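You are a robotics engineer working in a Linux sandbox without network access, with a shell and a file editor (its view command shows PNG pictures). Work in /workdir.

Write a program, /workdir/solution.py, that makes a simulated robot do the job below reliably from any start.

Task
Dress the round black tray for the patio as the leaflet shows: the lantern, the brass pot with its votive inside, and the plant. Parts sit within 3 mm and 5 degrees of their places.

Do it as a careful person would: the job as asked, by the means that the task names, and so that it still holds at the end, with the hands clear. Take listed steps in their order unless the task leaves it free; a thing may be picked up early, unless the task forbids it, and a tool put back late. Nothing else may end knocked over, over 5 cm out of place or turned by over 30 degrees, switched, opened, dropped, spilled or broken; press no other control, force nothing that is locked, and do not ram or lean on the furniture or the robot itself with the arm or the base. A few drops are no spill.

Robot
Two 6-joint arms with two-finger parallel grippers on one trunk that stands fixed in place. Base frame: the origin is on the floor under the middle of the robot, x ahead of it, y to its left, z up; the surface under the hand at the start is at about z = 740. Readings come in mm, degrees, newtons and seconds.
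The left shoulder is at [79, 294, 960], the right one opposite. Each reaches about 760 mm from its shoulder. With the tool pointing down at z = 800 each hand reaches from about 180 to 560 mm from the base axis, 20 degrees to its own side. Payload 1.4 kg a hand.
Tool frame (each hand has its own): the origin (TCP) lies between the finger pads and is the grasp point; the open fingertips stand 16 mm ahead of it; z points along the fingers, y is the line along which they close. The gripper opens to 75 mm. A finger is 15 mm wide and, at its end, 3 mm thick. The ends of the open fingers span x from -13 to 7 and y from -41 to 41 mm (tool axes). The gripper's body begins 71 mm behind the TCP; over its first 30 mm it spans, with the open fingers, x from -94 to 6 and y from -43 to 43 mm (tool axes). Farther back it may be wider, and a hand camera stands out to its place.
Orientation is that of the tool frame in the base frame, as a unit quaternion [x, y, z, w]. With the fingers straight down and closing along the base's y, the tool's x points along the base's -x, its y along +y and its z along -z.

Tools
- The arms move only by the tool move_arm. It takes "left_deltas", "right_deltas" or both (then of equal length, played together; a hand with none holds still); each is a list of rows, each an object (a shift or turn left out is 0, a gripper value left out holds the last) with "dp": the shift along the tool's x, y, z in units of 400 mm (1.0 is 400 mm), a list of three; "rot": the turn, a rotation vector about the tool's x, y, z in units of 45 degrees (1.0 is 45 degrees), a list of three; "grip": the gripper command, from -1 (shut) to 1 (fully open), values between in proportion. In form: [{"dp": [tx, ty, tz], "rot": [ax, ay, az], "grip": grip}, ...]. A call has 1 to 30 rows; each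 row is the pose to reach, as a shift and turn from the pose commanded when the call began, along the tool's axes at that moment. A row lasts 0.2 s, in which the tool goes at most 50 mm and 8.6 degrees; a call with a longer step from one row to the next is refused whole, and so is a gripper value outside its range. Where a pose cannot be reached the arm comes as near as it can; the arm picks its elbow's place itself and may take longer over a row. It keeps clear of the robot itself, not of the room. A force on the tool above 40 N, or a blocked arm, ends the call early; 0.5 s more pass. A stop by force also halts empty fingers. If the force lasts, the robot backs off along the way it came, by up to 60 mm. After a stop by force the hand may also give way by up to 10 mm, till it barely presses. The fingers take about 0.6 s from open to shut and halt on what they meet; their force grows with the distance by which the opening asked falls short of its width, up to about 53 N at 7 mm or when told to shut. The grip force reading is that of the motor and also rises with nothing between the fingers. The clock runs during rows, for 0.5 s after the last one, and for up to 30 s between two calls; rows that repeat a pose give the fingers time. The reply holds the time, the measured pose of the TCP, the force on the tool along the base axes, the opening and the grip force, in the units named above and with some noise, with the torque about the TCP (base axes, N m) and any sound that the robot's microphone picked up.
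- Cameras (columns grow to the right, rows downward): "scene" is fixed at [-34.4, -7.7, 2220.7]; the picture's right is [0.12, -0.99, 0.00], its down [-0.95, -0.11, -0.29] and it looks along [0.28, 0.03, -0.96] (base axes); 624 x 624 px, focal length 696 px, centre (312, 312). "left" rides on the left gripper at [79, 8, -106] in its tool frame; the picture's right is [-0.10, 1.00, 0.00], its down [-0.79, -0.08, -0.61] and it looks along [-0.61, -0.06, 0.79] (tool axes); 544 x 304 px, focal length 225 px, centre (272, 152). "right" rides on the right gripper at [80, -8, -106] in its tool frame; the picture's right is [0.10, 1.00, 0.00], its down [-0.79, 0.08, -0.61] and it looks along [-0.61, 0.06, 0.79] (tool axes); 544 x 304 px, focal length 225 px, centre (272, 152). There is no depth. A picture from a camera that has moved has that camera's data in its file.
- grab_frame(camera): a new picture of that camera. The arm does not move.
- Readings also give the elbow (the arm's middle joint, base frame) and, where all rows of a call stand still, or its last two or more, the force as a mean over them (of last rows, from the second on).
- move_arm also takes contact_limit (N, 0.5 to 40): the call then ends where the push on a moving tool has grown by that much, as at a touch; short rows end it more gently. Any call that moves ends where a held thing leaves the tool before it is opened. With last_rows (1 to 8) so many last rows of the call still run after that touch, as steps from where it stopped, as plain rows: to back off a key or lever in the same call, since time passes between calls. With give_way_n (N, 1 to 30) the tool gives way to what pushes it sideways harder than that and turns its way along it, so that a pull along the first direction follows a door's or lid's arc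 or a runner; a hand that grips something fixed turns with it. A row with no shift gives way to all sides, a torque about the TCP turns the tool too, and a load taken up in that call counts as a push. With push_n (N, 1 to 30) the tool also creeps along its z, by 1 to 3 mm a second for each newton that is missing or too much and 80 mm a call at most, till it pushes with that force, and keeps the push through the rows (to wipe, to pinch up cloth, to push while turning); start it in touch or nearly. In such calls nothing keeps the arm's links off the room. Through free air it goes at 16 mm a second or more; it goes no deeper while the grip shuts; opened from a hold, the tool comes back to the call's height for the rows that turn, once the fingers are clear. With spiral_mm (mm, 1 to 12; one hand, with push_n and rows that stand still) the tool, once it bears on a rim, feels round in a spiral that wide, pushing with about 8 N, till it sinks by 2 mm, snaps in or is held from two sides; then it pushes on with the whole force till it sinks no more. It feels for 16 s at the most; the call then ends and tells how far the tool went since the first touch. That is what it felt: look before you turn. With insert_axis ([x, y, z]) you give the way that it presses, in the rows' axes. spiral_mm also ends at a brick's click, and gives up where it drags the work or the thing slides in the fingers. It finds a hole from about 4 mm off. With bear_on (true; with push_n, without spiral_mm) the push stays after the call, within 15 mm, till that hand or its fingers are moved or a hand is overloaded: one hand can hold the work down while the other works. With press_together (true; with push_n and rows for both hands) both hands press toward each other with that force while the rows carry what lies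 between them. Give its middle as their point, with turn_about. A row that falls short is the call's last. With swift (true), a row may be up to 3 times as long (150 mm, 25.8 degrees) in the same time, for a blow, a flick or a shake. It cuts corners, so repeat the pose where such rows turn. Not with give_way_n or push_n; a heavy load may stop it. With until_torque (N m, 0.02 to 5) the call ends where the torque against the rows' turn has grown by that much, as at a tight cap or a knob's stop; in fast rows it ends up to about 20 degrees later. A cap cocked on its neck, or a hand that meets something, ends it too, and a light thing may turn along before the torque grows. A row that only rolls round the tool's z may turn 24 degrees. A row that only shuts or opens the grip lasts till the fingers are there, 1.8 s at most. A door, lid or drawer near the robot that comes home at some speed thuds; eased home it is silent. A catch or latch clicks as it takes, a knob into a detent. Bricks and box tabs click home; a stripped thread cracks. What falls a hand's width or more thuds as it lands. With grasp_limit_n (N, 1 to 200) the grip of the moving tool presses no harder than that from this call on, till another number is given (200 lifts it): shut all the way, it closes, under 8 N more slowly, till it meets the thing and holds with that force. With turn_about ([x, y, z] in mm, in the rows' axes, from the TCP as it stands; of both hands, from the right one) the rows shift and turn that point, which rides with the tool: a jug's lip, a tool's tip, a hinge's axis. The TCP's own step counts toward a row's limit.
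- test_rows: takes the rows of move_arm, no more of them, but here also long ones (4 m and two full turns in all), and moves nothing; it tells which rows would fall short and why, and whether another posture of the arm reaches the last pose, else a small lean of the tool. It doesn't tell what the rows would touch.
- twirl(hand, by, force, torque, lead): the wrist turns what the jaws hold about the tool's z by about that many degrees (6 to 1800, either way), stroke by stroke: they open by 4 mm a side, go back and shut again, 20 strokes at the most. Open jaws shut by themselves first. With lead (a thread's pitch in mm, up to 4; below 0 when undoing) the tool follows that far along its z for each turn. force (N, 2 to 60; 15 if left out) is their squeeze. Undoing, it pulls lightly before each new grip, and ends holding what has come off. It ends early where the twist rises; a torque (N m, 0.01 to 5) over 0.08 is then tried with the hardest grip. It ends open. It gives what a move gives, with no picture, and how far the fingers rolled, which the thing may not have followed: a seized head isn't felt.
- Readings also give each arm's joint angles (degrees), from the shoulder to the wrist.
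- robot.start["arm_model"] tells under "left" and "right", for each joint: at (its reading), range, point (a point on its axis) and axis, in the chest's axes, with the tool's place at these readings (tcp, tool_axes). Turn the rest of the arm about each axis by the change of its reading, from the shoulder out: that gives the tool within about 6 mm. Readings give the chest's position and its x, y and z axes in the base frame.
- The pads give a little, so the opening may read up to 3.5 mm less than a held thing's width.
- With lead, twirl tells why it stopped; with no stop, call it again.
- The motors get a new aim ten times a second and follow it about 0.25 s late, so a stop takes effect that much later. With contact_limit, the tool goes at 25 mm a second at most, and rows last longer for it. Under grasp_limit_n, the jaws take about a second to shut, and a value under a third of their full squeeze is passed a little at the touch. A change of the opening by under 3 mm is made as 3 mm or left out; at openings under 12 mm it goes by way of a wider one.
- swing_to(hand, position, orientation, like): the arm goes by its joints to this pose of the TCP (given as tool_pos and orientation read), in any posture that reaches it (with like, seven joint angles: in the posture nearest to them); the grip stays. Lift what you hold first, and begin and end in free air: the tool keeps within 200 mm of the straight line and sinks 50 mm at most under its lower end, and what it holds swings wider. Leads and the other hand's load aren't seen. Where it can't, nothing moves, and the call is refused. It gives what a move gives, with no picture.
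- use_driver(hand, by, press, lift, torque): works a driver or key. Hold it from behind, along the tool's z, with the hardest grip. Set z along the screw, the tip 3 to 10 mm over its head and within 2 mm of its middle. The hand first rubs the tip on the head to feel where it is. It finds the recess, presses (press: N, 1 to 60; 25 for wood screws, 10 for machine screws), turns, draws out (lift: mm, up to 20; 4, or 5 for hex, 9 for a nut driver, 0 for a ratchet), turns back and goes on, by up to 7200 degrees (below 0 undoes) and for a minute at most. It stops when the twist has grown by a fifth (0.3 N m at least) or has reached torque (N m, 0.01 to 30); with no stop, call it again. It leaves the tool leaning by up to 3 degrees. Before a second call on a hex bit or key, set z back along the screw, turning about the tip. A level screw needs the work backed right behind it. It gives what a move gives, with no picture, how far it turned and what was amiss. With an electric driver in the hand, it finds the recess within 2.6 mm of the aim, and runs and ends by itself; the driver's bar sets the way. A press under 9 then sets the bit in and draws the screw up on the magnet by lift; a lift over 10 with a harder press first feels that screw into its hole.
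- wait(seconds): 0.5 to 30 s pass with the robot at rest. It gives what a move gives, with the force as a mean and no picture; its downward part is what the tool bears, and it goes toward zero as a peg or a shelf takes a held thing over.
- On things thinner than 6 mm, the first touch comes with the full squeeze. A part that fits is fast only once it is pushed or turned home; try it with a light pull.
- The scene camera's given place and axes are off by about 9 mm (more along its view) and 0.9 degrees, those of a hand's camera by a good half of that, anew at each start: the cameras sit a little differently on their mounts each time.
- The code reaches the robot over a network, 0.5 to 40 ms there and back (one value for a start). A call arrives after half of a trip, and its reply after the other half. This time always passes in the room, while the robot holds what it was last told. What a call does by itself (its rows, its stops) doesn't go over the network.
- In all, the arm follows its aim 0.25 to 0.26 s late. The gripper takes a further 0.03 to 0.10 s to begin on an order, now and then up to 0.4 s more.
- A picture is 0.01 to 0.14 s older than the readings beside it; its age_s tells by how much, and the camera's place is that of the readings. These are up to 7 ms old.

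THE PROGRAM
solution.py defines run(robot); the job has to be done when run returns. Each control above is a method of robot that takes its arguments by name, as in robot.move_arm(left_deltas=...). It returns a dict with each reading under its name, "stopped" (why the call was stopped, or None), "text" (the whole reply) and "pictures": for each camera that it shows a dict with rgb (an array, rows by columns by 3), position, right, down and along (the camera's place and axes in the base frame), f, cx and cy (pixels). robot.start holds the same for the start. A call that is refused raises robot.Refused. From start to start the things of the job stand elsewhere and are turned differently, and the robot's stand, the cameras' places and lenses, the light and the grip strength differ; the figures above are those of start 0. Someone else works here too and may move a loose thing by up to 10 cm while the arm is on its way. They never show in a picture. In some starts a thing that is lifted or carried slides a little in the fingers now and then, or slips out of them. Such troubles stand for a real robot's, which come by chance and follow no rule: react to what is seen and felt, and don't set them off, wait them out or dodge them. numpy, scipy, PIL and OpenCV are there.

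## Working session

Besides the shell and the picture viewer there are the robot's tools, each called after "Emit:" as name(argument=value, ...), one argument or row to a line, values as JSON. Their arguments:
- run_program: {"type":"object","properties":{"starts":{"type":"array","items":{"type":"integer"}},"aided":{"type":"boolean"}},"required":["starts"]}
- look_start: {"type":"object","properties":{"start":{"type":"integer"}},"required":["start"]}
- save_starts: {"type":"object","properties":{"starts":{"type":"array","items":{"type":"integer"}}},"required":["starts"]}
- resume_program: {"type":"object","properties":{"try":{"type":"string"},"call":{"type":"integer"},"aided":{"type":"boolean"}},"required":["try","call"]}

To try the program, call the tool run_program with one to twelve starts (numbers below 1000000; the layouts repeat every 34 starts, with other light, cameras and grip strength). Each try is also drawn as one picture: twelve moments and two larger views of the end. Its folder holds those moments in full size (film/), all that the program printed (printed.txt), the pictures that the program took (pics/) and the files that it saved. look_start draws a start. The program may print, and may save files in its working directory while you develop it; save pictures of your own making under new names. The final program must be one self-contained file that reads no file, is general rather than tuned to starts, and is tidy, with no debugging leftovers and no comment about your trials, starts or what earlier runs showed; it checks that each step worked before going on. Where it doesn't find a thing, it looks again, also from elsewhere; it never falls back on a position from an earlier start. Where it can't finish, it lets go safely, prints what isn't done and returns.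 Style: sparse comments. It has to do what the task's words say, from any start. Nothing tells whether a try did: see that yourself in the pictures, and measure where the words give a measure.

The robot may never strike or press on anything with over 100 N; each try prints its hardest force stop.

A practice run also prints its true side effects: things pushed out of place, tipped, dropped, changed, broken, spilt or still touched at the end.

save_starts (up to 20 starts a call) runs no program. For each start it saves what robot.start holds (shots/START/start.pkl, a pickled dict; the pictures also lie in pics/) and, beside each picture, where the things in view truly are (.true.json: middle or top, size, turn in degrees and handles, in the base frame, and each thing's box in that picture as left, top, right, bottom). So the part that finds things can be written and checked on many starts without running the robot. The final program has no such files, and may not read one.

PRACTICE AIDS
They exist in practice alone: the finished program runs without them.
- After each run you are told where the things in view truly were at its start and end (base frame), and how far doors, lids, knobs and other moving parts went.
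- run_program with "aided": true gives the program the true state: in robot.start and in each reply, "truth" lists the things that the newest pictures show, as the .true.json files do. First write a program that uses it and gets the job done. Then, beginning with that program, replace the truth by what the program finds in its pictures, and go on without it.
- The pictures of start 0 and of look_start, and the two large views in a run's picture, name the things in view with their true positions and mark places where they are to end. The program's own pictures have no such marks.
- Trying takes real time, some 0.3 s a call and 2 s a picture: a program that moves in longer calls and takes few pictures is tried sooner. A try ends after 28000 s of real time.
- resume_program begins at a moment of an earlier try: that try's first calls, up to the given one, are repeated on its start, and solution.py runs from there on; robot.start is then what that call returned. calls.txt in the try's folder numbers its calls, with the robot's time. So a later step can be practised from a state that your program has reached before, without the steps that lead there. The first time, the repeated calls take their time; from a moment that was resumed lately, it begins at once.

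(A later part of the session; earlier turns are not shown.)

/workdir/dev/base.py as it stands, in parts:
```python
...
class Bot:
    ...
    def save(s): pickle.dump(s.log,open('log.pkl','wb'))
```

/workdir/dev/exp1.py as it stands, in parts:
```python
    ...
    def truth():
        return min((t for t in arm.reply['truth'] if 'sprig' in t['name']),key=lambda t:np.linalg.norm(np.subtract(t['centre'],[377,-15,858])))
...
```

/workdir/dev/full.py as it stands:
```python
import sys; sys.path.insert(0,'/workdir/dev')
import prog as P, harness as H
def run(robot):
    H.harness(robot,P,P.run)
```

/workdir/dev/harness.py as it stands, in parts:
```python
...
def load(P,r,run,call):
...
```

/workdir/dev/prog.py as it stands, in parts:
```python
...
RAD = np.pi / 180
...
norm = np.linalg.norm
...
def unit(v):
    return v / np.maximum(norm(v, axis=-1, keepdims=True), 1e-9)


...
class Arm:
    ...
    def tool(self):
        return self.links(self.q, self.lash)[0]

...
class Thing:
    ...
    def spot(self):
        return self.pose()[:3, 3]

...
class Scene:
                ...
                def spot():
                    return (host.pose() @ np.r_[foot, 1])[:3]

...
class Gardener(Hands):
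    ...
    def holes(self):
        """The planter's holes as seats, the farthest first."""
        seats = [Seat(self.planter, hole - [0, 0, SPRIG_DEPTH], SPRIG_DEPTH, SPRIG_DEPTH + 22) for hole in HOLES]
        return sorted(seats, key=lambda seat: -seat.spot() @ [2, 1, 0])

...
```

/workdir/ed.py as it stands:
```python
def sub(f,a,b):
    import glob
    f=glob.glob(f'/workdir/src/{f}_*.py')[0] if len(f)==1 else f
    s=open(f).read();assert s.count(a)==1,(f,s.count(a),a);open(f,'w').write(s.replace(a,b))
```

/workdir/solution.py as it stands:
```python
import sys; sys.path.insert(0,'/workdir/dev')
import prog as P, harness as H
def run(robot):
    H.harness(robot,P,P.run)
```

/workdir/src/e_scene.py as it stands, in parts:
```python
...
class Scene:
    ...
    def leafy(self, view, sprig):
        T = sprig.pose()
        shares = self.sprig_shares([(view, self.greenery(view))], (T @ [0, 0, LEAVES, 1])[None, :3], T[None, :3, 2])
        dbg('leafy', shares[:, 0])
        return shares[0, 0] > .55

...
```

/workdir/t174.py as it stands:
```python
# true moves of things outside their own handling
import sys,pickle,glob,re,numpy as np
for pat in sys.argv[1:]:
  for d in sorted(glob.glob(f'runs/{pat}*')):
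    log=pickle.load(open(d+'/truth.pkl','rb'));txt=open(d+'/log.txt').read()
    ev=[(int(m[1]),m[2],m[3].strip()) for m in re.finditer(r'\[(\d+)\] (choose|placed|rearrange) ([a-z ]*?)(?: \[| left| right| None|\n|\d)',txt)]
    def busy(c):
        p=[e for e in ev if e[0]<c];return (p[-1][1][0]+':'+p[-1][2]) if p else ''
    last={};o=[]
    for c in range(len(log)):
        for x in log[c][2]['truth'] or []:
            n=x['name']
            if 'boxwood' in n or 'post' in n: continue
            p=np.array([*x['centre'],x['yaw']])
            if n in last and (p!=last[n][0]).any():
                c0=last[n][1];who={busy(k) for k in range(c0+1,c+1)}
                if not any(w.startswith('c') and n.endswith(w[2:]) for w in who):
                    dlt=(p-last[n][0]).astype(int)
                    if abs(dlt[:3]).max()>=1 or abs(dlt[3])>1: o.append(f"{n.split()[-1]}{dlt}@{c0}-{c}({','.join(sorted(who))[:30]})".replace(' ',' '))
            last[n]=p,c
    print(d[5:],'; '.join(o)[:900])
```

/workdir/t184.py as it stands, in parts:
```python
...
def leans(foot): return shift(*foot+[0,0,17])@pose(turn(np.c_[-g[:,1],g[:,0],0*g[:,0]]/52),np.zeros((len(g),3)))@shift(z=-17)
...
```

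```bash
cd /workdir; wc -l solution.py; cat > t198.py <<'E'
import numpy as np,sys
P=dict(planter=(7.7,-84.7),pot=(-76.7,35.8),plid=(-76.7,35.8),base=(69.9,48.3),candle=(69.9,48.3),sleeve=(69.9,48.3),llid=(69.9,48.3))
def show(D):
  for n,d in D.items():
    t=np.array(d['tray'],float)
    out=[f"{k} {np.linalg.norm(np.array(d[k][:2])-t-P[k]):.1f}" for k in P if k in d]
    c=np.array(d['planter'][:2],float); a=np.radians((d['planter'][2]+45)%90-45)
    R=np.array([[np.cos(a),-np.sin(a)],[np.sin(a),np.cos(a)]])
    H=np.array([(x,y) for x in(-24.5,24.5) for y in(-24.5,24.5)])
    own=[np.linalg.norm(c+H@R.T-s,axis=1).min() for s in d['s']]
    ab=[np.linalg.norm(t+P['planter']+H-s,axis=1).min() for s in d['s']]
    print(n,*out,'| sprigs vs planter',np.round(own,1),'vs tray',np.round(ab,1))
if __name__=='__main__': show({
473:dict(tray=(395,145),base=(463,193),sleeve=(463,193),llid=(463,194),pot=(318,182),plid=(317,181),planter=(402,61,-90),s=[(427,86),(426,36),(379,87),(378,37)]),
479:dict(tray=(431,102),base=(501,151),sleeve=(502,151),llid=(501,151),pot=(355,139),plid=(354,138),planter=(439,17,90),s=[(415,-7),(415,42),(465,-6),(464,42)]),
481:dict(tray=(433,90),base=(503,139),sleeve=(502,140),llid=(502,139),pot=(357,127),plid=(356,126),planter=(442,5,-90),s=[(418,-20),(418,30),(467,-19),(467,30)]),
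467:dict(tray=(324,-47),base=(395,2),candle=(394,1),sleeve=(394,2),llid=(395,3),pot=(248,-10),plid=(248,-10),planter=(333,-133,-90),s=[(359,-107),(309,-108),(309,-157),(360,-156)]),
482:dict(tray=(351,7),base=(422,55),sleeve=(421,56),llid=(422,54),pot=(275,42),plid=(274,41),planter=(359,-77,0),s=[(384,-102),(335,-52),(335,-100),(384,-53)]),
490:dict(tray=(414,1),base=(484,49),sleeve=(485,49),llid=(483,49),pot=(336,37),plid=(336,36),planter=(422,-84,-90),s=[(446,-59),(447,-108),(398,-108),(399,-60)]),
486:dict(tray=(464,-11),base=(534,37),candle=(534,37),sleeve=(535,37),llid=(535,38),pot=(387,24),plid=(387,24),planter=(472,-95,-90),s=[(448,-120),(449,-70),(497,-70),(496,-119)]),
480:dict(tray=(474,-41),base=(544,7),sleeve=(544,7),llid=(544,6),pot=(398,-7),plid=(397,-7),planter=(481,-126,-90),s=[(505,-150),(506,-102),(456,-150),(454,-101)]),
492:dict(tray=(445,45),base=(515,93),sleeve=(514,94),llid=(514,94),pot=(367,81),plid=(367,81),planter=(453,-39,-90),s=[(478,-63),(478,-14),(429,-63),(430,-13)]),
471:dict(tray=(324,-9),base=(394,39),sleeve=(395,39),llid=(394,40),pot=(248,26),plid=(248,25),planter=(332,-94,-90),s=[(309,-69),(358,-69),(358,-118),(306,-118)]),
})
E
python t198.py; python t191.py 055 055 | cut -c1-80; python t178.py 055 | cut -c1-400; grep -h "square up" runs/055*/log.txt; python t174.py 055 | cut -c1-420
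```

```text
4 solution.py
473 planter 1.0 pot 1.2 plid 1.3 base 1.9 sleeve 1.9 llid 2.0 | sprigs vs planter [0.7 0.7 2.1 0.7] vs tray [1.2 1.2 2.3 1.2]
479 planter 0.4 pot 1.4 plid 0.4 base 0.7 sleeve 1.3 llid 0.7 | sprigs vs planter [0.7 0.7 2.1 0.7] vs tray [0.8 0.8 2.2 0.8]
481 planter 1.3 pot 1.4 plid 0.4 base 0.7 sleeve 1.9 llid 1.1 | sprigs vs planter [0.7 0.7 0.7 0.7] vs tray [2.  1.8 1.8 1.8]
467 planter 1.8 pot 1.4 plid 1.4 base 1.3 candle 0.3 sleeve 0.7 llid 2.0 | sprigs vs planter [2.1 0.7 0.7 2.9] vs tray [2.8 2.  2.  3.8]
482 planter 0.8 pot 1.1 plid 1.8 base 1.1 sleeve 0.7 llid 1.7 | sprigs vs planter [0.7 0.7 1.6 0.7] vs tray [0.8 1.4 2.3 0.8]
490 planter 0.4 pot 1.3 plid 1.5 base 0.3 sleeve 1.1 llid 0.9 | sprigs vs planter [0.7 0.7 0.7 1.6] vs tray [0.3 0.8 0.8 2. ]
486 planter 0.8 pot 0.9 plid 0.9 base 0.3 candle 0.3 sleeve 1.1 llid 1.3 | sprigs vs planter [0.7 1.6 0.7 0.7] vs tray [0.8 2.2 1.4 1.2]
480 planter 0.8 pot 1.9 plid 1.8 base 0.3 sleeve 0.3 llid 1.3 | sprigs vs planter [0.7 0.7 0.7 2.5] vs tray [1.2 0.8 1.2 3.2]
492 planter 0.8 pot 1.3 plid 1.3 base 0.3 sleeve 1.1 llid 1.1 | sprigs vs planter [0.7 0.7 0.7 2.1] vs tray [1.4 1.4 1.4 2.8]
471 planter 0.4 pot 1.1 plid 1.9 base 0.3 sleeve 1.1 llid 0.7 | sprigs vs planter [1.6 1.6 1.6 1.6] vs tray [1.8 1.8 1.8 1.2]
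055_start467 [-0.20 -0.19 -0.20 -0.16 -0.11 -0.02 -0.02] j1,foot [ 0.38  4.41 -0
055_start471 [ 0.13  0.14  0.13  0.14  0.12  0.16  0.15] j1,foot [-0.03 13.00 -0
055_start473 [-0.09 -0.11 -0.09 -0.05 -0.07 -0.13 -0.15] j1,foot [ 0.72 -0.43  4
055_start479 [-0.05 -0.06 -0.07 -0.07 -0.07 -0.18 -0.12] j1,foot [ 0.33  3.64 -0
055_start480 [ 0.14  0.11  0.12  0.11  0.06 -0.05 -0.10] j1,foot [ 0.29 13.96 -1
055_start481 [-0.03 -0.01 -0.03 -0.03 -0.02 -0.05 -0.00] j1,foot [ 0.69  2.98 -1
055_start482 [ 0.13  0.19  0.18  0.15  0.16  0.05  0.05] j1,foot [-0.05  7.73 -2
055_start486 [ 0.01 -0.02  0.06  0.04  0.03 -0.07 -0.14] j1,foot [ 0.51 -3.07 -1
055_start490 [ 0.10  0.09  0.07  0.08  0.11  0.12  0.12] j1,foot [ 0.39  6.64 -2
055_start492 [ 0.05  0.02  0.00 -0.00  0.02 -0.03  0.04] j1,foot [ 0.08  9.15 -1
mean [ 0.02  0.02  0.02  0.02  0.02 -0.02 -0.02] sd [ 0.11  0.11  0.11  0.10  0.
055_start467 830 worst lantern lid 2.0 tilt 0 sprigs 2.1/2.8/2 0.7/2.0/0 0.7/2.0/0 2.9/3.8/2 | CUT rightx1, the right arm was stoppedx1, UNSTACK potx1, CUT leftx1, the left arm was stoppedx1, the right arm cannot reach that farx1
055_start471 650 worst pot lid 1.9 tilt 0 sprigs 345.4/345.8/0 1.6/1.8/0 1.6/1.8/0 1.6/1.8/2 1.6/1.2/2 | CUT rightx1, the right arm was stoppedx1
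055_start473 772 worst battery candle 2.0 tilt 0 sprigs 0.7/1.2/0 0.7/1.2/1 2.1/2.3/2 0.7/1.2/0 | the lantern base is not in its placex1, UNSTACK planterx1
055_start479 685 worst brass pot 1.4 tilt 0 sprigs 0.7/0.8/0 0.7/0.8/0 2.1/2.2/2 0.7/0.8/0 | 
055_start480 943 worst brass pot 1.9 tilt 0 sprigs 0.7/1.2/0 0.7/0.8/0 0.7/1.2/1 2.5/3.2/2 | UNSTACK potx1, UNSTACK votivex1
055_start481 794 worst lattice sleeve 1.9 tilt 0 sprigs 0.7/2.0/1 0.7/1.8/0 0.7/1.8/0 0.7/1.8/0 | the planter is not in its placex1
055_start482 773 worst scented votive 1.9 tilt 0 sprigs 0.7/0.8/1 0.7/1.4/0 1.6/2.3/2 0.7/0.8/0 | 
055_start486 781 worst lantern lid 1.3 tilt 0 sprigs 0.7/0.8/1 1.6/2.2/2 0.7/1.4/0 0.7/1.2/0 | CUT leftx1, the left arm was stoppedx1
055_start490 724 worst pot lid 1.5 tilt 0 sprigs 277.9/278.1/91 0.7/0.3/0 0.7/0.8/0 0.7/0.8/0 1.6/2.0/2 | 
055_start492 877 worst brass pot 1.3 tilt 0 sprigs 0.7/1.4/0 0.7/1.4/0 0.7/1.4/0 2.1/2.8/2 | the sleeve is not in its placex1, UNSTACK lantern basex1, CUT rightx1, the right arm was stoppedx1
parts rms 1.21 max 2.0; sprigs vs planter rms 68.42 max 345.4, vs tray rms 68.49 max 345.8; tilts [25  5 11  0  0  0  0  0  0  0  0  0  0  0  0  0  0  0  0  0  0  0  0  0
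  0  0  0  0  0  0  0  0  0  0  0  0  0  0  0  0  0  0  0  0  0  0  0  0
  0  0  0  0  0  0  0  0  0  0  0  0  0  0  0  0  0  0  0  0  0  0  0  0
  0  0  0  0  0  0  0  0  0  0  0  0  0  0  0  0  0  0  0  1]
[35] square up -0.66 6361.89
[35] square up -0.07 5172.14
[35] square up -0.78 5608.13
[34] square up -0.14 5530.69
[35] square up -0.44 4665.43
[35] square up -0.45 5883.34
[36] square up -0.32 3832.0
[36] square up -0.61 5979.92
[35] square up -0.45 5144.93
[35] square up 0.01 5950.39
055_start467 pot[ 0 -1  0  0]@206-207(c:votive); base[ 0 -1  0  0]@314-315(c:candle); candle[ 0 -1  0  0]@353-354(c:sleeve)
055_start471 candle[1 0 0 0]@268-269(c:sleeve)
055_start473 base[1 0 0 0]@302-303(c:sleeve); planter[0 1 0 0]@437-438(c:sprig); planter[ 0 -1  0  0]@628-629(c:sprig)
055_start479 votive[0 1 0 0]@294-295(c:pot lid)
055_start480 pot[ 3 -3  0  1]@209-210(c:votive); pot[ 1 -2  0  1]@312-313(c:votive); candle[ 0 -1  0  0]@458-459(c:sleeve); planter[0 1 0 0]@835-836(c:sprig)
055_start481 pot[2 0 0 0]@278-279(c:votive); pot[0 1 0 0]@399-400(c:pot lid)
055_start482 
055_start486 pot[ 1 -1  0  0]@229-230(c:votive); base[1 1 0 0]@301-302(c:sleeve); candle[1 1 0 0]@301-302(c:sleeve); candle[ 0 -1  0  0]@304-305(c:sleeve); candle[0 1 0 0]@307-308(c:sleeve); base[ 0 -1  0  0]@320-321(c:sleeve); candle[ 0 -1  0  0]@320-321(c:sleeve)
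055_start490 base[ 0 -1  0  0]@188-189(c:candle); candle[ 0 -1  0  0]@227-228(c:sleeve)
055_start492 base[ 0 -1  0  0]@251-252(c:sleeve); candle[1 0 0 0]@252-253(c:sleeve); votive[ 0 -1  0  0]@252-253(c:sleeve); base[-1 -2  0  1]@253-254(c:sleeve); candle[-2 -2  0  1]@253-254(c:sleeve); base[ 0 -1  0  0]@433-434(c:sleeve); planter[ 0 -1  0  0]@591-592(c:sprig); planter[0 1 0 0]@850-851(c:sprig)
```

```bash
cd /workdir && python t178.py 053 | head -10 | sed 's/sprigs.*|/|/' | cut -c1-220; cat t186.py | head -50; for s in 467 480 492 473 479; do echo == $s; grep -E "\] (lean|regrip|placed sprig|UNSTACK|CUT|TROUBLE|review)" runs/055_start$s/log.txt | cut -c1-170; done
```

```text
053_start632 720 worst scented votive 1.9 tilt 0 | CUT rightx1, the right arm was stoppedx1, the planter cannot be made outx1, CUT leftx1, the left arm was stoppedx1
053_start633 856 worst pot lid 2.2 tilt 0 | the votive is not in its placex1, the sleeve is not where it wasx1, UNSTACK candlex1
053_start634 711 worst lattice sleeve 1.7 tilt 0 | the planter is not in its placex1
053_start635 861 worst lantern lid 1.3 tilt 0 | the planter is not in its placex1, the sleeve is not in its placex2, the sprig is not in the fingersx1
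053_start636 710 worst battery candle 1.3 tilt 0 | 
053_start637 689 worst brass pot 2.5 tilt 0 | the right arm cannot reach that farx1, the stem cannot be seen from two sidesx1
053_start638 767 worst scented votive 1.9 tilt 0 | 
053_start639 626 worst lantern lid 1.9 tilt 0 | the planter is not where it wasx1
053_start640 638 worst brass pot 2.2 tilt 0 | 
053_start641 768 worst round planter 2.4 tilt 0 | the lantern base is not in its placex1, the lantern lid is not where it wasx1, the sprig is not where it wasx3, CUT rightx1, the right arm was stoppedx1
import sys,glob,re,pickle,time;sys.path.insert(0,'dev')
import numpy as np,prog as P,harness as H
from prog import *
P.DBG.out=open('/dev/null','w');P.DBG.snap=False
for run in sys.argv[1:]:
    past=H.Past(run);txt=open(past.dir+'/log.txt').read();print(run)
    for c in map(int,re.findall(r'\[(\d+)\] release',txt)):
        c=min(k for k in past.snaps if k>c);job,arm,first=past.at(c);arm=job.right;tip=(arm.tool()@[0,0,30,1])[:3]
        seat=min(job.holes(),key=lambda s:norm((s.spot()-tip)[:2]));job.left.q=PARKED*[job.left.side,1,1,1,1,1]
        o=[]
        for h,s,b in (86,48,48),(89,45,48),(90,44,48),(92,42,48):
            q = arm.solve(shift(*seat.spot()) @ AROUND @ slanted(h, s) @ shift(z=-b));w=within(q, 2 * RAD)
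            free = w & (job.clearance(arm, np.nan_to_num(q), 50) > 8)
            o.append(''.join('#' if f else '-' if x else '.' for f,x in zip(np.roll(free,8)[:22],np.roll(w,8))))
        print(c,np.round(seat.spot()[:2]),*o)
== 467
[117] CUT right None ['right hand out of reach, approached as far as the arm can']
[117] TROUBLE Trouble('the right arm was stopped')
[191] UNSTACK pot
[412] CUT left stopped in row 6 (left hand): the held thing left the tool; the commanded pose is now the measured one []
[412] TROUBLE Trouble('the left arm was stopped')
[563] lean [1.74 0.63] contrast 22.57 pair [35  7]
[563] placed sprig
[649] lean [1.23 1.42] contrast 14.6 pair [0 8]
[649] placed sprig
[655] TROUBLE Trouble('the right arm cannot reach that far')
[739] lean [0.43 0.71] contrast 9.86 pair [0 8]
[739] placed sprig
[821] lean [0.05 0.68] contrast 10.04 pair [35  7]
[821] placed sprig
[828] review [('planter', 1.6, 0), ('lantern base', 0.6, 0), ('pot', 0.2, 0), ('votive', 0.4, 0), ('candle', 0.7, 0), ('sleeve', 0.9, 0), ('pot lid', 0.5, 0), ('lantern l
== 480
[217] UNSTACK pot
[320] UNSTACK votive
[628] lean [ 0.68 -1.18] contrast 20.6 pair [34  6]
[628] placed sprig
[697] lean [-2.11 -0.13] contrast 13.02 pair [35  7]
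[704] regrip 38.1
[724] lean [1.13 1.97] contrast 12.66 pair [35  7]
[731] regrip 38.1
[744] placed sprig
[828] lean [1.69 1.34] contrast 13.44 pair [35  7]
[835] regrip 36.9
[850] lean [-1.63  0.76] contrast 13.57 pair [35  7]
[850] placed sprig
[933] lean [-0.31  0.44] contrast 9.64 pair [35  7]
[933] placed sprig
[941] review [('planter', 0.9, 0), ('lantern base', 1.0, 0), ('pot', 1.6, 0), ('votive', 2.2, 0), ('candle', 2.4, 0), ('sleeve', 1.7, 0), ('pot lid', 1.9, 0), ('lantern l
== 492
[258] TROUBLE Trouble('the sleeve is not in its place')
[294] UNSTACK lantern base
[586] lean [-1.34 -2.6 ] contrast 15.29 pair [35  7]
[593] regrip 36.0
[608] lean [0.39 0.86] contrast 15.54 pair [35  7]
[608] placed sprig
[667] lean [0.05 0.29] contrast 11.22 pair [35  7]
[667] placed sprig
[748] lean [1.51 1.16] contrast 7.2 pair [0 8]
[748] placed sprig
[765] CUT right stopped in row 22 (right hand): the held thing left the tool; the commanded pose is now the measured one []
[765] TROUBLE Trouble('the right arm was stopped')
[869] lean [0.46 0.63] contrast 7.83 pair [35  7]
[869] placed sprig
[875] review [('planter', 0.4, 0), ('pot', 1.2, 0), ('votive', 0.3, 0), ('lantern base', 0.5, 0), ('candle', 0.6, 0), ('sleeve', 0.9, 0), ('pot lid', 1.1, 0), ('lantern l
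== 473
[149] TROUBLE Trouble('the lantern base is not in its place')
[175] UNSTACK planter
[458] lean [-2.4  -0.01] contrast 21.42 pair [1 9]
[465] regrip 37.3
[482] lean [0.25 0.19] contrast 21.9 pair [1 9]
[482] placed sprig
[568] lean [-0.3  -1.52] contrast 12.22 pair [0 8]
[568] placed sprig
[649] lean [ 1.98 -0.82] contrast 11.26 pair [0 8]
[657] regrip 36.7
[678] lean [1.63 0.9 ] contrast 10.6 pair [0 8]
[678] placed sprig
[760] lean [0.21 0.33] contrast 9.31 pair [1 9]
[760] placed sprig
[769] review [('pot', 0.4, 0), ('lantern base', 1.4, 0), ('planter', 1.0, 0), ('votive', 0.6, 0), ('candle', 1.1, 0), ('sleeve', 0.4, 0), ('pot lid', 0.4, 0), ('lantern l
== 479
[435] lean [1.52 0.92] contrast 15.68 pair [0 8]
[435] placed sprig
[519] lean [0.64 1.57] contrast 9.53 pair [0 8]
[519] placed sprig
[599] lean [1.3  0.14] contrast 10.05 pair [0 8]
[599] placed sprig
[677] lean [0.99 0.45] contrast 6.86 pair [0 8]
[677] placed sprig
[683] review [('planter', 0.6, 0), ('pot', 0.6, 0), ('lantern base', 0.5, 0), ('votive', 0.4, 0), ('candle', 0.7, 0), ('sleeve', 1.5, 0), ('pot lid', 0.2, 0), ('lantern l
```

```bash
cd /workdir && cat > t199.py <<'E'
# measured lean (along the nudge, across it), truth, planter belief offset, last nudge depth
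import sys,glob,re,pickle,numpy as np
sys.path.insert(0,'dev');import prog as P
from prog import *
rows=[]
for d in sorted(glob.glob('runs/053*')+glob.glob('runs/055*')+glob.glob('runs/056*')):
    if len(sys.argv)>1 and sys.argv[1] not in d: continue
    txt=open(d+'/log.txt').read();snaps=pickle.load(open(d+'/snaps.pkl','rb'));log=pickle.load(open(d+'/truth.pkl','rb'))
    for m in re.finditer(r'\[(\d+)\] lean \[([^\]]*)\]',txt):
        c=int(m[1]);v=np.array(m[2].split(),float)
        n=list(re.finditer(r'\[(\d+)\] nudge (\S+) \[([^\]]*)\]',txt[:m.start()]))[-1]
        job=pickle.loads(snaps[max(k for k in snaps if k<=int(n[1]))])[0];T=job.right.tool();a=unit(T[:2,2]);B=np.array([a,[-a[1],a[0]]])
        seat=min(job.holes(),key=lambda s:norm((s.spot()-T[:3,3])[:2]-20*a))
        off=(job.planter.spot()-job.seats['planter'].spot())[:2];hole=(seat.spot()-job.planter.spot())[:2]
        tr=log[c][2]['truth'];pl=[x for x in tr if x['name']=='round planter'];t=np.full(3,np.nan)
        if pl:
            s=[np.r_[np.array(x['centre'][:2])-pl[0]['centre'][:2]-hole,x['tilt']] for x in tr if 'boxwood' in x['name']]
            s=[x for x in s if norm(x[:2])<8]
            if s: t=s[0]
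        rows.append(np.r_[B@v,B@t[:2],t[2],B@off,np.array(n[3].split(),float)[:2]])
R=np.array(rows);np.save('tmp/leans.npy',R);np.set_printoptions(precision=2,suppress=True,linewidth=200)
print(len(R),'mean',np.nanmean(R,0),'\nsd',np.nanstd(R,0),'\nmedian',np.nanmedian(R,0))
print('meas ahead',np.histogram(R[:,0],np.arange(-3.5,3.6,.5))[0],'\nmeas side ',np.histogram(R[:,1],np.arange(-3.5,3.6,.5))[0])
k=np.isfinite(R[:,2]);print('true~meas',np.polyfit(R[k,0],R[k,2],1),np.polyfit(R[k,1],R[k,3],1),'resid',(R[k,2:4]-R[k,:2]).std(0))
for lo,hi in (-2,-.3),(-.3,0),(0,.3),(.3,3):
    m=(R[:,7]>lo)&(R[:,7]<=hi);print('depth',lo,hi,m.sum(),np.sort(R[m,0]).round(1))
n=norm(R[:,:2],axis=1);w=np.maximum(n,norm(R[:,:2]+R[:,5:7],axis=1));tt=norm(R[:,2:4]+R[:,5:7],axis=1)
for th in 1.6,1.8,2.,2.2: ok=(w<th)|(n<1);print(th,'redo',1-ok.mean().round(2),'worst true',np.sort(tt[ok&k])[-6:])
ok=n<1.906;print('now',1-ok.mean(),np.sort(tt[ok&k])[-6:])
E
python t199.py
```

```text
97 mean [ 0.58  0.1   0.54  0.04  1.22 -0.11 -0.2   0.57 -0.13] 
sd [1.21 0.89 1.34 1.04 0.95 0.65 0.59 0.76 0.76] 
median [ 0.79  0.05  0.67  0.04  1.   -0.05 -0.11  0.39 -0.11]
meas ahead [ 0  3  2  2  7  4  5 12 21 18 15  8  0  0] 
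meas side  [ 0  1  1  0  8 10 26 24 13  4  8  2  0  0]
true~meas [ 1.03 -0.06] [ 0.91 -0.05] resid [0.45 0.65]
depth -2 -0.3 4 [-3.  -0.5  0.7  0.8]
depth -0.3 0 22 [-2.7 -1.3 -1.2 -0.8 -0.1  0.1  0.3  0.4  0.4  0.5  0.5  0.6  0.6  0.7  0.8  0.9  1.   1.   1.3  1.7  1.8  2.1]
depth 0 0.3 18 [-1.3 -0.8 -0.4  0.   0.1  0.3  0.4  0.5  0.8  0.8  0.8  0.9  1.1  1.1  1.1  1.2  1.4  1.7]
depth 0.3 3 53 [-2.6 -2.3 -2.1 -1.8 -1.5 -1.2 -1.2 -1.1 -1.  -0.8 -0.8 -0.2 -0.   0.3  0.3  0.3  0.6  0.6  0.6  0.7  0.8  0.8  0.9  1.1  1.2  1.2  1.2  1.2  1.2  1.4  1.4  1.4  1.4  1.5  1.5  1.6  1.6  1.6  1.7
  1.7  1.8  1.8  1.8  1.8  1.9  1.9  2.   2.1  2.2  2.2  2.2  2.3  2.5]
1.6 redo 0.54 worst true [1.72 1.73 1.77 1.8  1.85 1.86]
1.8 redo 0.43999999999999995 worst true [1.94 1.95 1.99 2.01 2.03 2.12]
2.0 redo 0.38 worst true [1.99 2.01 2.03 2.12 2.64 3.22]
2.2 redo 0.26 worst true [2.12 2.48 2.64 3.09 3.12 3.22]
now 0.24742268041237114 [2.83 3.09 3.12 3.22 3.27 3.39]
```

```bash
cd /workdir && grep -E "\] (over|placed|UNSTACK|TROUBLE|moved|choose|  +\|)" runs/055_start473/log.txt | awk -F'[][]' '$2>=60 && $2<=200' | grep -E "planter|UNSTACK|placed|moved|TROUBLE" | sed 's/| tray true[^|]*//' | cut -c1-150 | tail -32; echo; grep -E "\] (over|placed|UNSTACK|TROUBLE|moved|choose|  +\|)" runs/055_start467/log.txt | awk -F'[][]' '$2>=105 && $2<=215' | grep -E "pot|UNSTACK|placed|moved|TROUBLE" | sed 's/| tray true[^|]*//' | cut -c1-150 | tail -34
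```

```text
[63]      | planter true [ 453 -121  812] t0 y-82 err [18.3 -5.2  0.6] t0.3
[65]      | planter true [406  58 828] t0 y-90 err [17.9 -4.8 -0.1] t0.2
[67]      | planter true [403  61 808] t0 y-90 err [18.7 -5.2 -0.3] t0.2
[67] over planter [ 0.12  0.87 14.36] 0.22
[69]      | planter true [403  60 798] t0 y-90 err [18.7 -4.6  0. ] t0.1
[69] over planter [0.08 0.28 4.69] 0.08
[71]      | planter true [403  60 794] t0 y-90 err [18.8 -5.4 -0.3] t0.0
[71] over planter [ 0.04 -0.57  0.44] 0.03
[74]      | planter true [403  60 794] t0 y-90 err [18.7 -5.6 -0.5] t0.0
[76]      | planter true [403  60 794] t0 y-90 err [18.8 -5.7 -0.3] t0.1
[76] over planter [-0.05 -0.97  0.36] 0.08
[76] placed planter [('planter', np.float64(1.0))]
[105] placed pot [('pot', np.float64(0.4))]
[125] moved tray 0.22 0.7 [-0.7  -1.27 -1.23 -0.17  0.1   0.18]
[149] TROUBLE Trouble('the lantern base is not in its place')
[175] placed lantern base [('lantern base', np.float64(0.3))]
[175] UNSTACK planter
[177]      | planter true [403  60 794] t0 y-90 err [18.6 -6.  -0.8] t0.2
[177] choose planter right 0.01 pitch 16.0
[177] choose planter right 0.01 pitch 16.0
[181]      | planter true [403  60 794] t0 y-90 err [18.5 -5.9 -0.8] t0.2
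[183]      | planter true [403  60 794] t0 y-90 err [18.5 -5.9 -0.8] t0.2
[185]      | planter true [403  60 794] t0 y-90 err [18.5 -5.9 -0.8] t0.2
[188]      | planter true [403  60 794] t0 y-90 err [18.5 -6.  -0.7] t0.2
[190]      | planter true [404  61 818] t0 y-90 err [18.3 -6.4 -0.6] t0.1
[192]      | planter true [402  62 822] t0 y-90 err [17.9 -6.  -0.1] t0.2
[194]      | planter true [402  61 808] t0 y-90 err [17.8 -6.  -0.3] t0.2
[194] over planter [ 0.78 -0.52 15.63] 0.18
[196]      | planter true [402  61 797] t0 y-90 err [17.6 -6.  -0.3] t0.1
[196] over planter [ 0.44 -0.68  4.58] 0.08
[198]      | planter true [402  61 794] t0 y-90 err [17.7 -5.5 -0.7] t0.1
[198] over planter [ 0.55 -0.09  1.21] 0.08

[107]      | pot true [249 -12 776] t0 y-176 err [-0.6 -1.8 -0.3] t0.1
[109]      | pot true [249 -12 776] t0 y-176 err [-0.1 -2.3 -0.2] t0.1
[109] over pot [ 0.03 -0.18  0.44] 0.09
[109] placed pot [('pot', np.float64(0.2))]
[117] TROUBLE Trouble('the right arm was stopped')
[154] placed lantern base [('lantern base', np.float64(0.9))]
[171]      | pot true [249 -12 776] t0 y-176 err [-0.  -2.5 -0.3] t0.1 | votive true [251 -13 841] t0 y-173 err [-0.4 -1.6  1.3] t0.2
[173]      | pot true [249 -12 776] t0 y-176 err [ 0.1 -2.6 -0.3] t0.1 | votive true [249 -12 794] t0 y-173 err [ 0.4 -1.3  1.6] t0.1
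[175]      | pot true [249 -12 776] t0 y-176 err [ 0.1 -2.6 -0.3] t0.1 | votive true [248 -14 783] t0 y-173 err [-0.3 -1.1  1.7] t0.1
[177]      | pot true [249 -12 776] t0 y-176 err [ 0.2 -2.6 -0.3] t0.1 | votive true [247 -11 782] t0 y-174 err [ 0.2 -1.7  1.8] t0.3
[179]      | pot true [249 -12 776] t0 y-176 err [ 0.3 -2.6 -0.3] t0.1 | votive true [250 -14 784] t0 y-173 err [ 0.3 -1.8  1.7] t0.1
[181]      | pot true [249 -12 776] t0 y-176 err [ 0.4 -2.6 -0.3] t0.1 | votive true [249 -13 783] t0 y-173 err [ 0.5 -0.9  1.6] t0.0
[183]      | pot true [249 -12 776] t0 y-176 err [ 0.8 -2.9 -0.3] t0.1 | votive true [249 -12 772] t0 y-173 err [ 0.  -2.   1.4] t0.3
[185]      | pot true [249 -12 776] t0 y-176 err [ 1.4 -3.6 -0.3] t0.2 | votive true [249 -13 772] t0 y-173 err [ 1.  -2.4  1.2] t0.4
[188]      | pot true [249 -12 776] t0 y-176 err [ 1.4 -3.6 -0.3] t0.2 | votive true [249 -13 772] t0 y-173 err [ 1.3 -2.7  1.2] t0.2
[191]      | pot true [249 -12 776] t0 y-176 err [ 1.2 -3.5 -0.3] t0.2 | votive true [249 -13 772] t0 y-173 err [ 1.2 -2.7  1.1] t0.1
[191] placed votive [('pot', np.float64(2.4)), ('votive', np.float64(2.6))]
[191] UNSTACK pot
```

```bash
cd /workdir && python - <<'E'
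from ed import sub
sub('h','''        for _ in range(2 * self.leafy(view, sprig)):
            if norm(lean := self.lean(arm, seat)) < 2.1 * RAD:
                break
''','''        for allowed in (1.9, 2.1, 2.3) if self.leafy(view, sprig) else ():
            lean = self.lean(arm, seat)
            off_hole = np.cross(lean, [0, 0, 52])[:2]
            off_plan = off_hole + (self.planter.spot() - self.seats['planter'].spot())[:2]
            if norm(off_hole) < 1 or max(norm(off_hole), norm(off_plan)) < allowed:
                break
''')
sub('h','''(depth - 16) * ahead''','''(depth - 16.7) * ahead''')
E
python build.py dev; rm -rf tmp/src_056; cp -r src tmp/src_056; python -c "
print([n%34 for n in (501,514,526,500,503,506,509,519,521,529)])"
```

```text
[25, 4, 16, 24, 27, 30, 33, 9, 11, 19]
```

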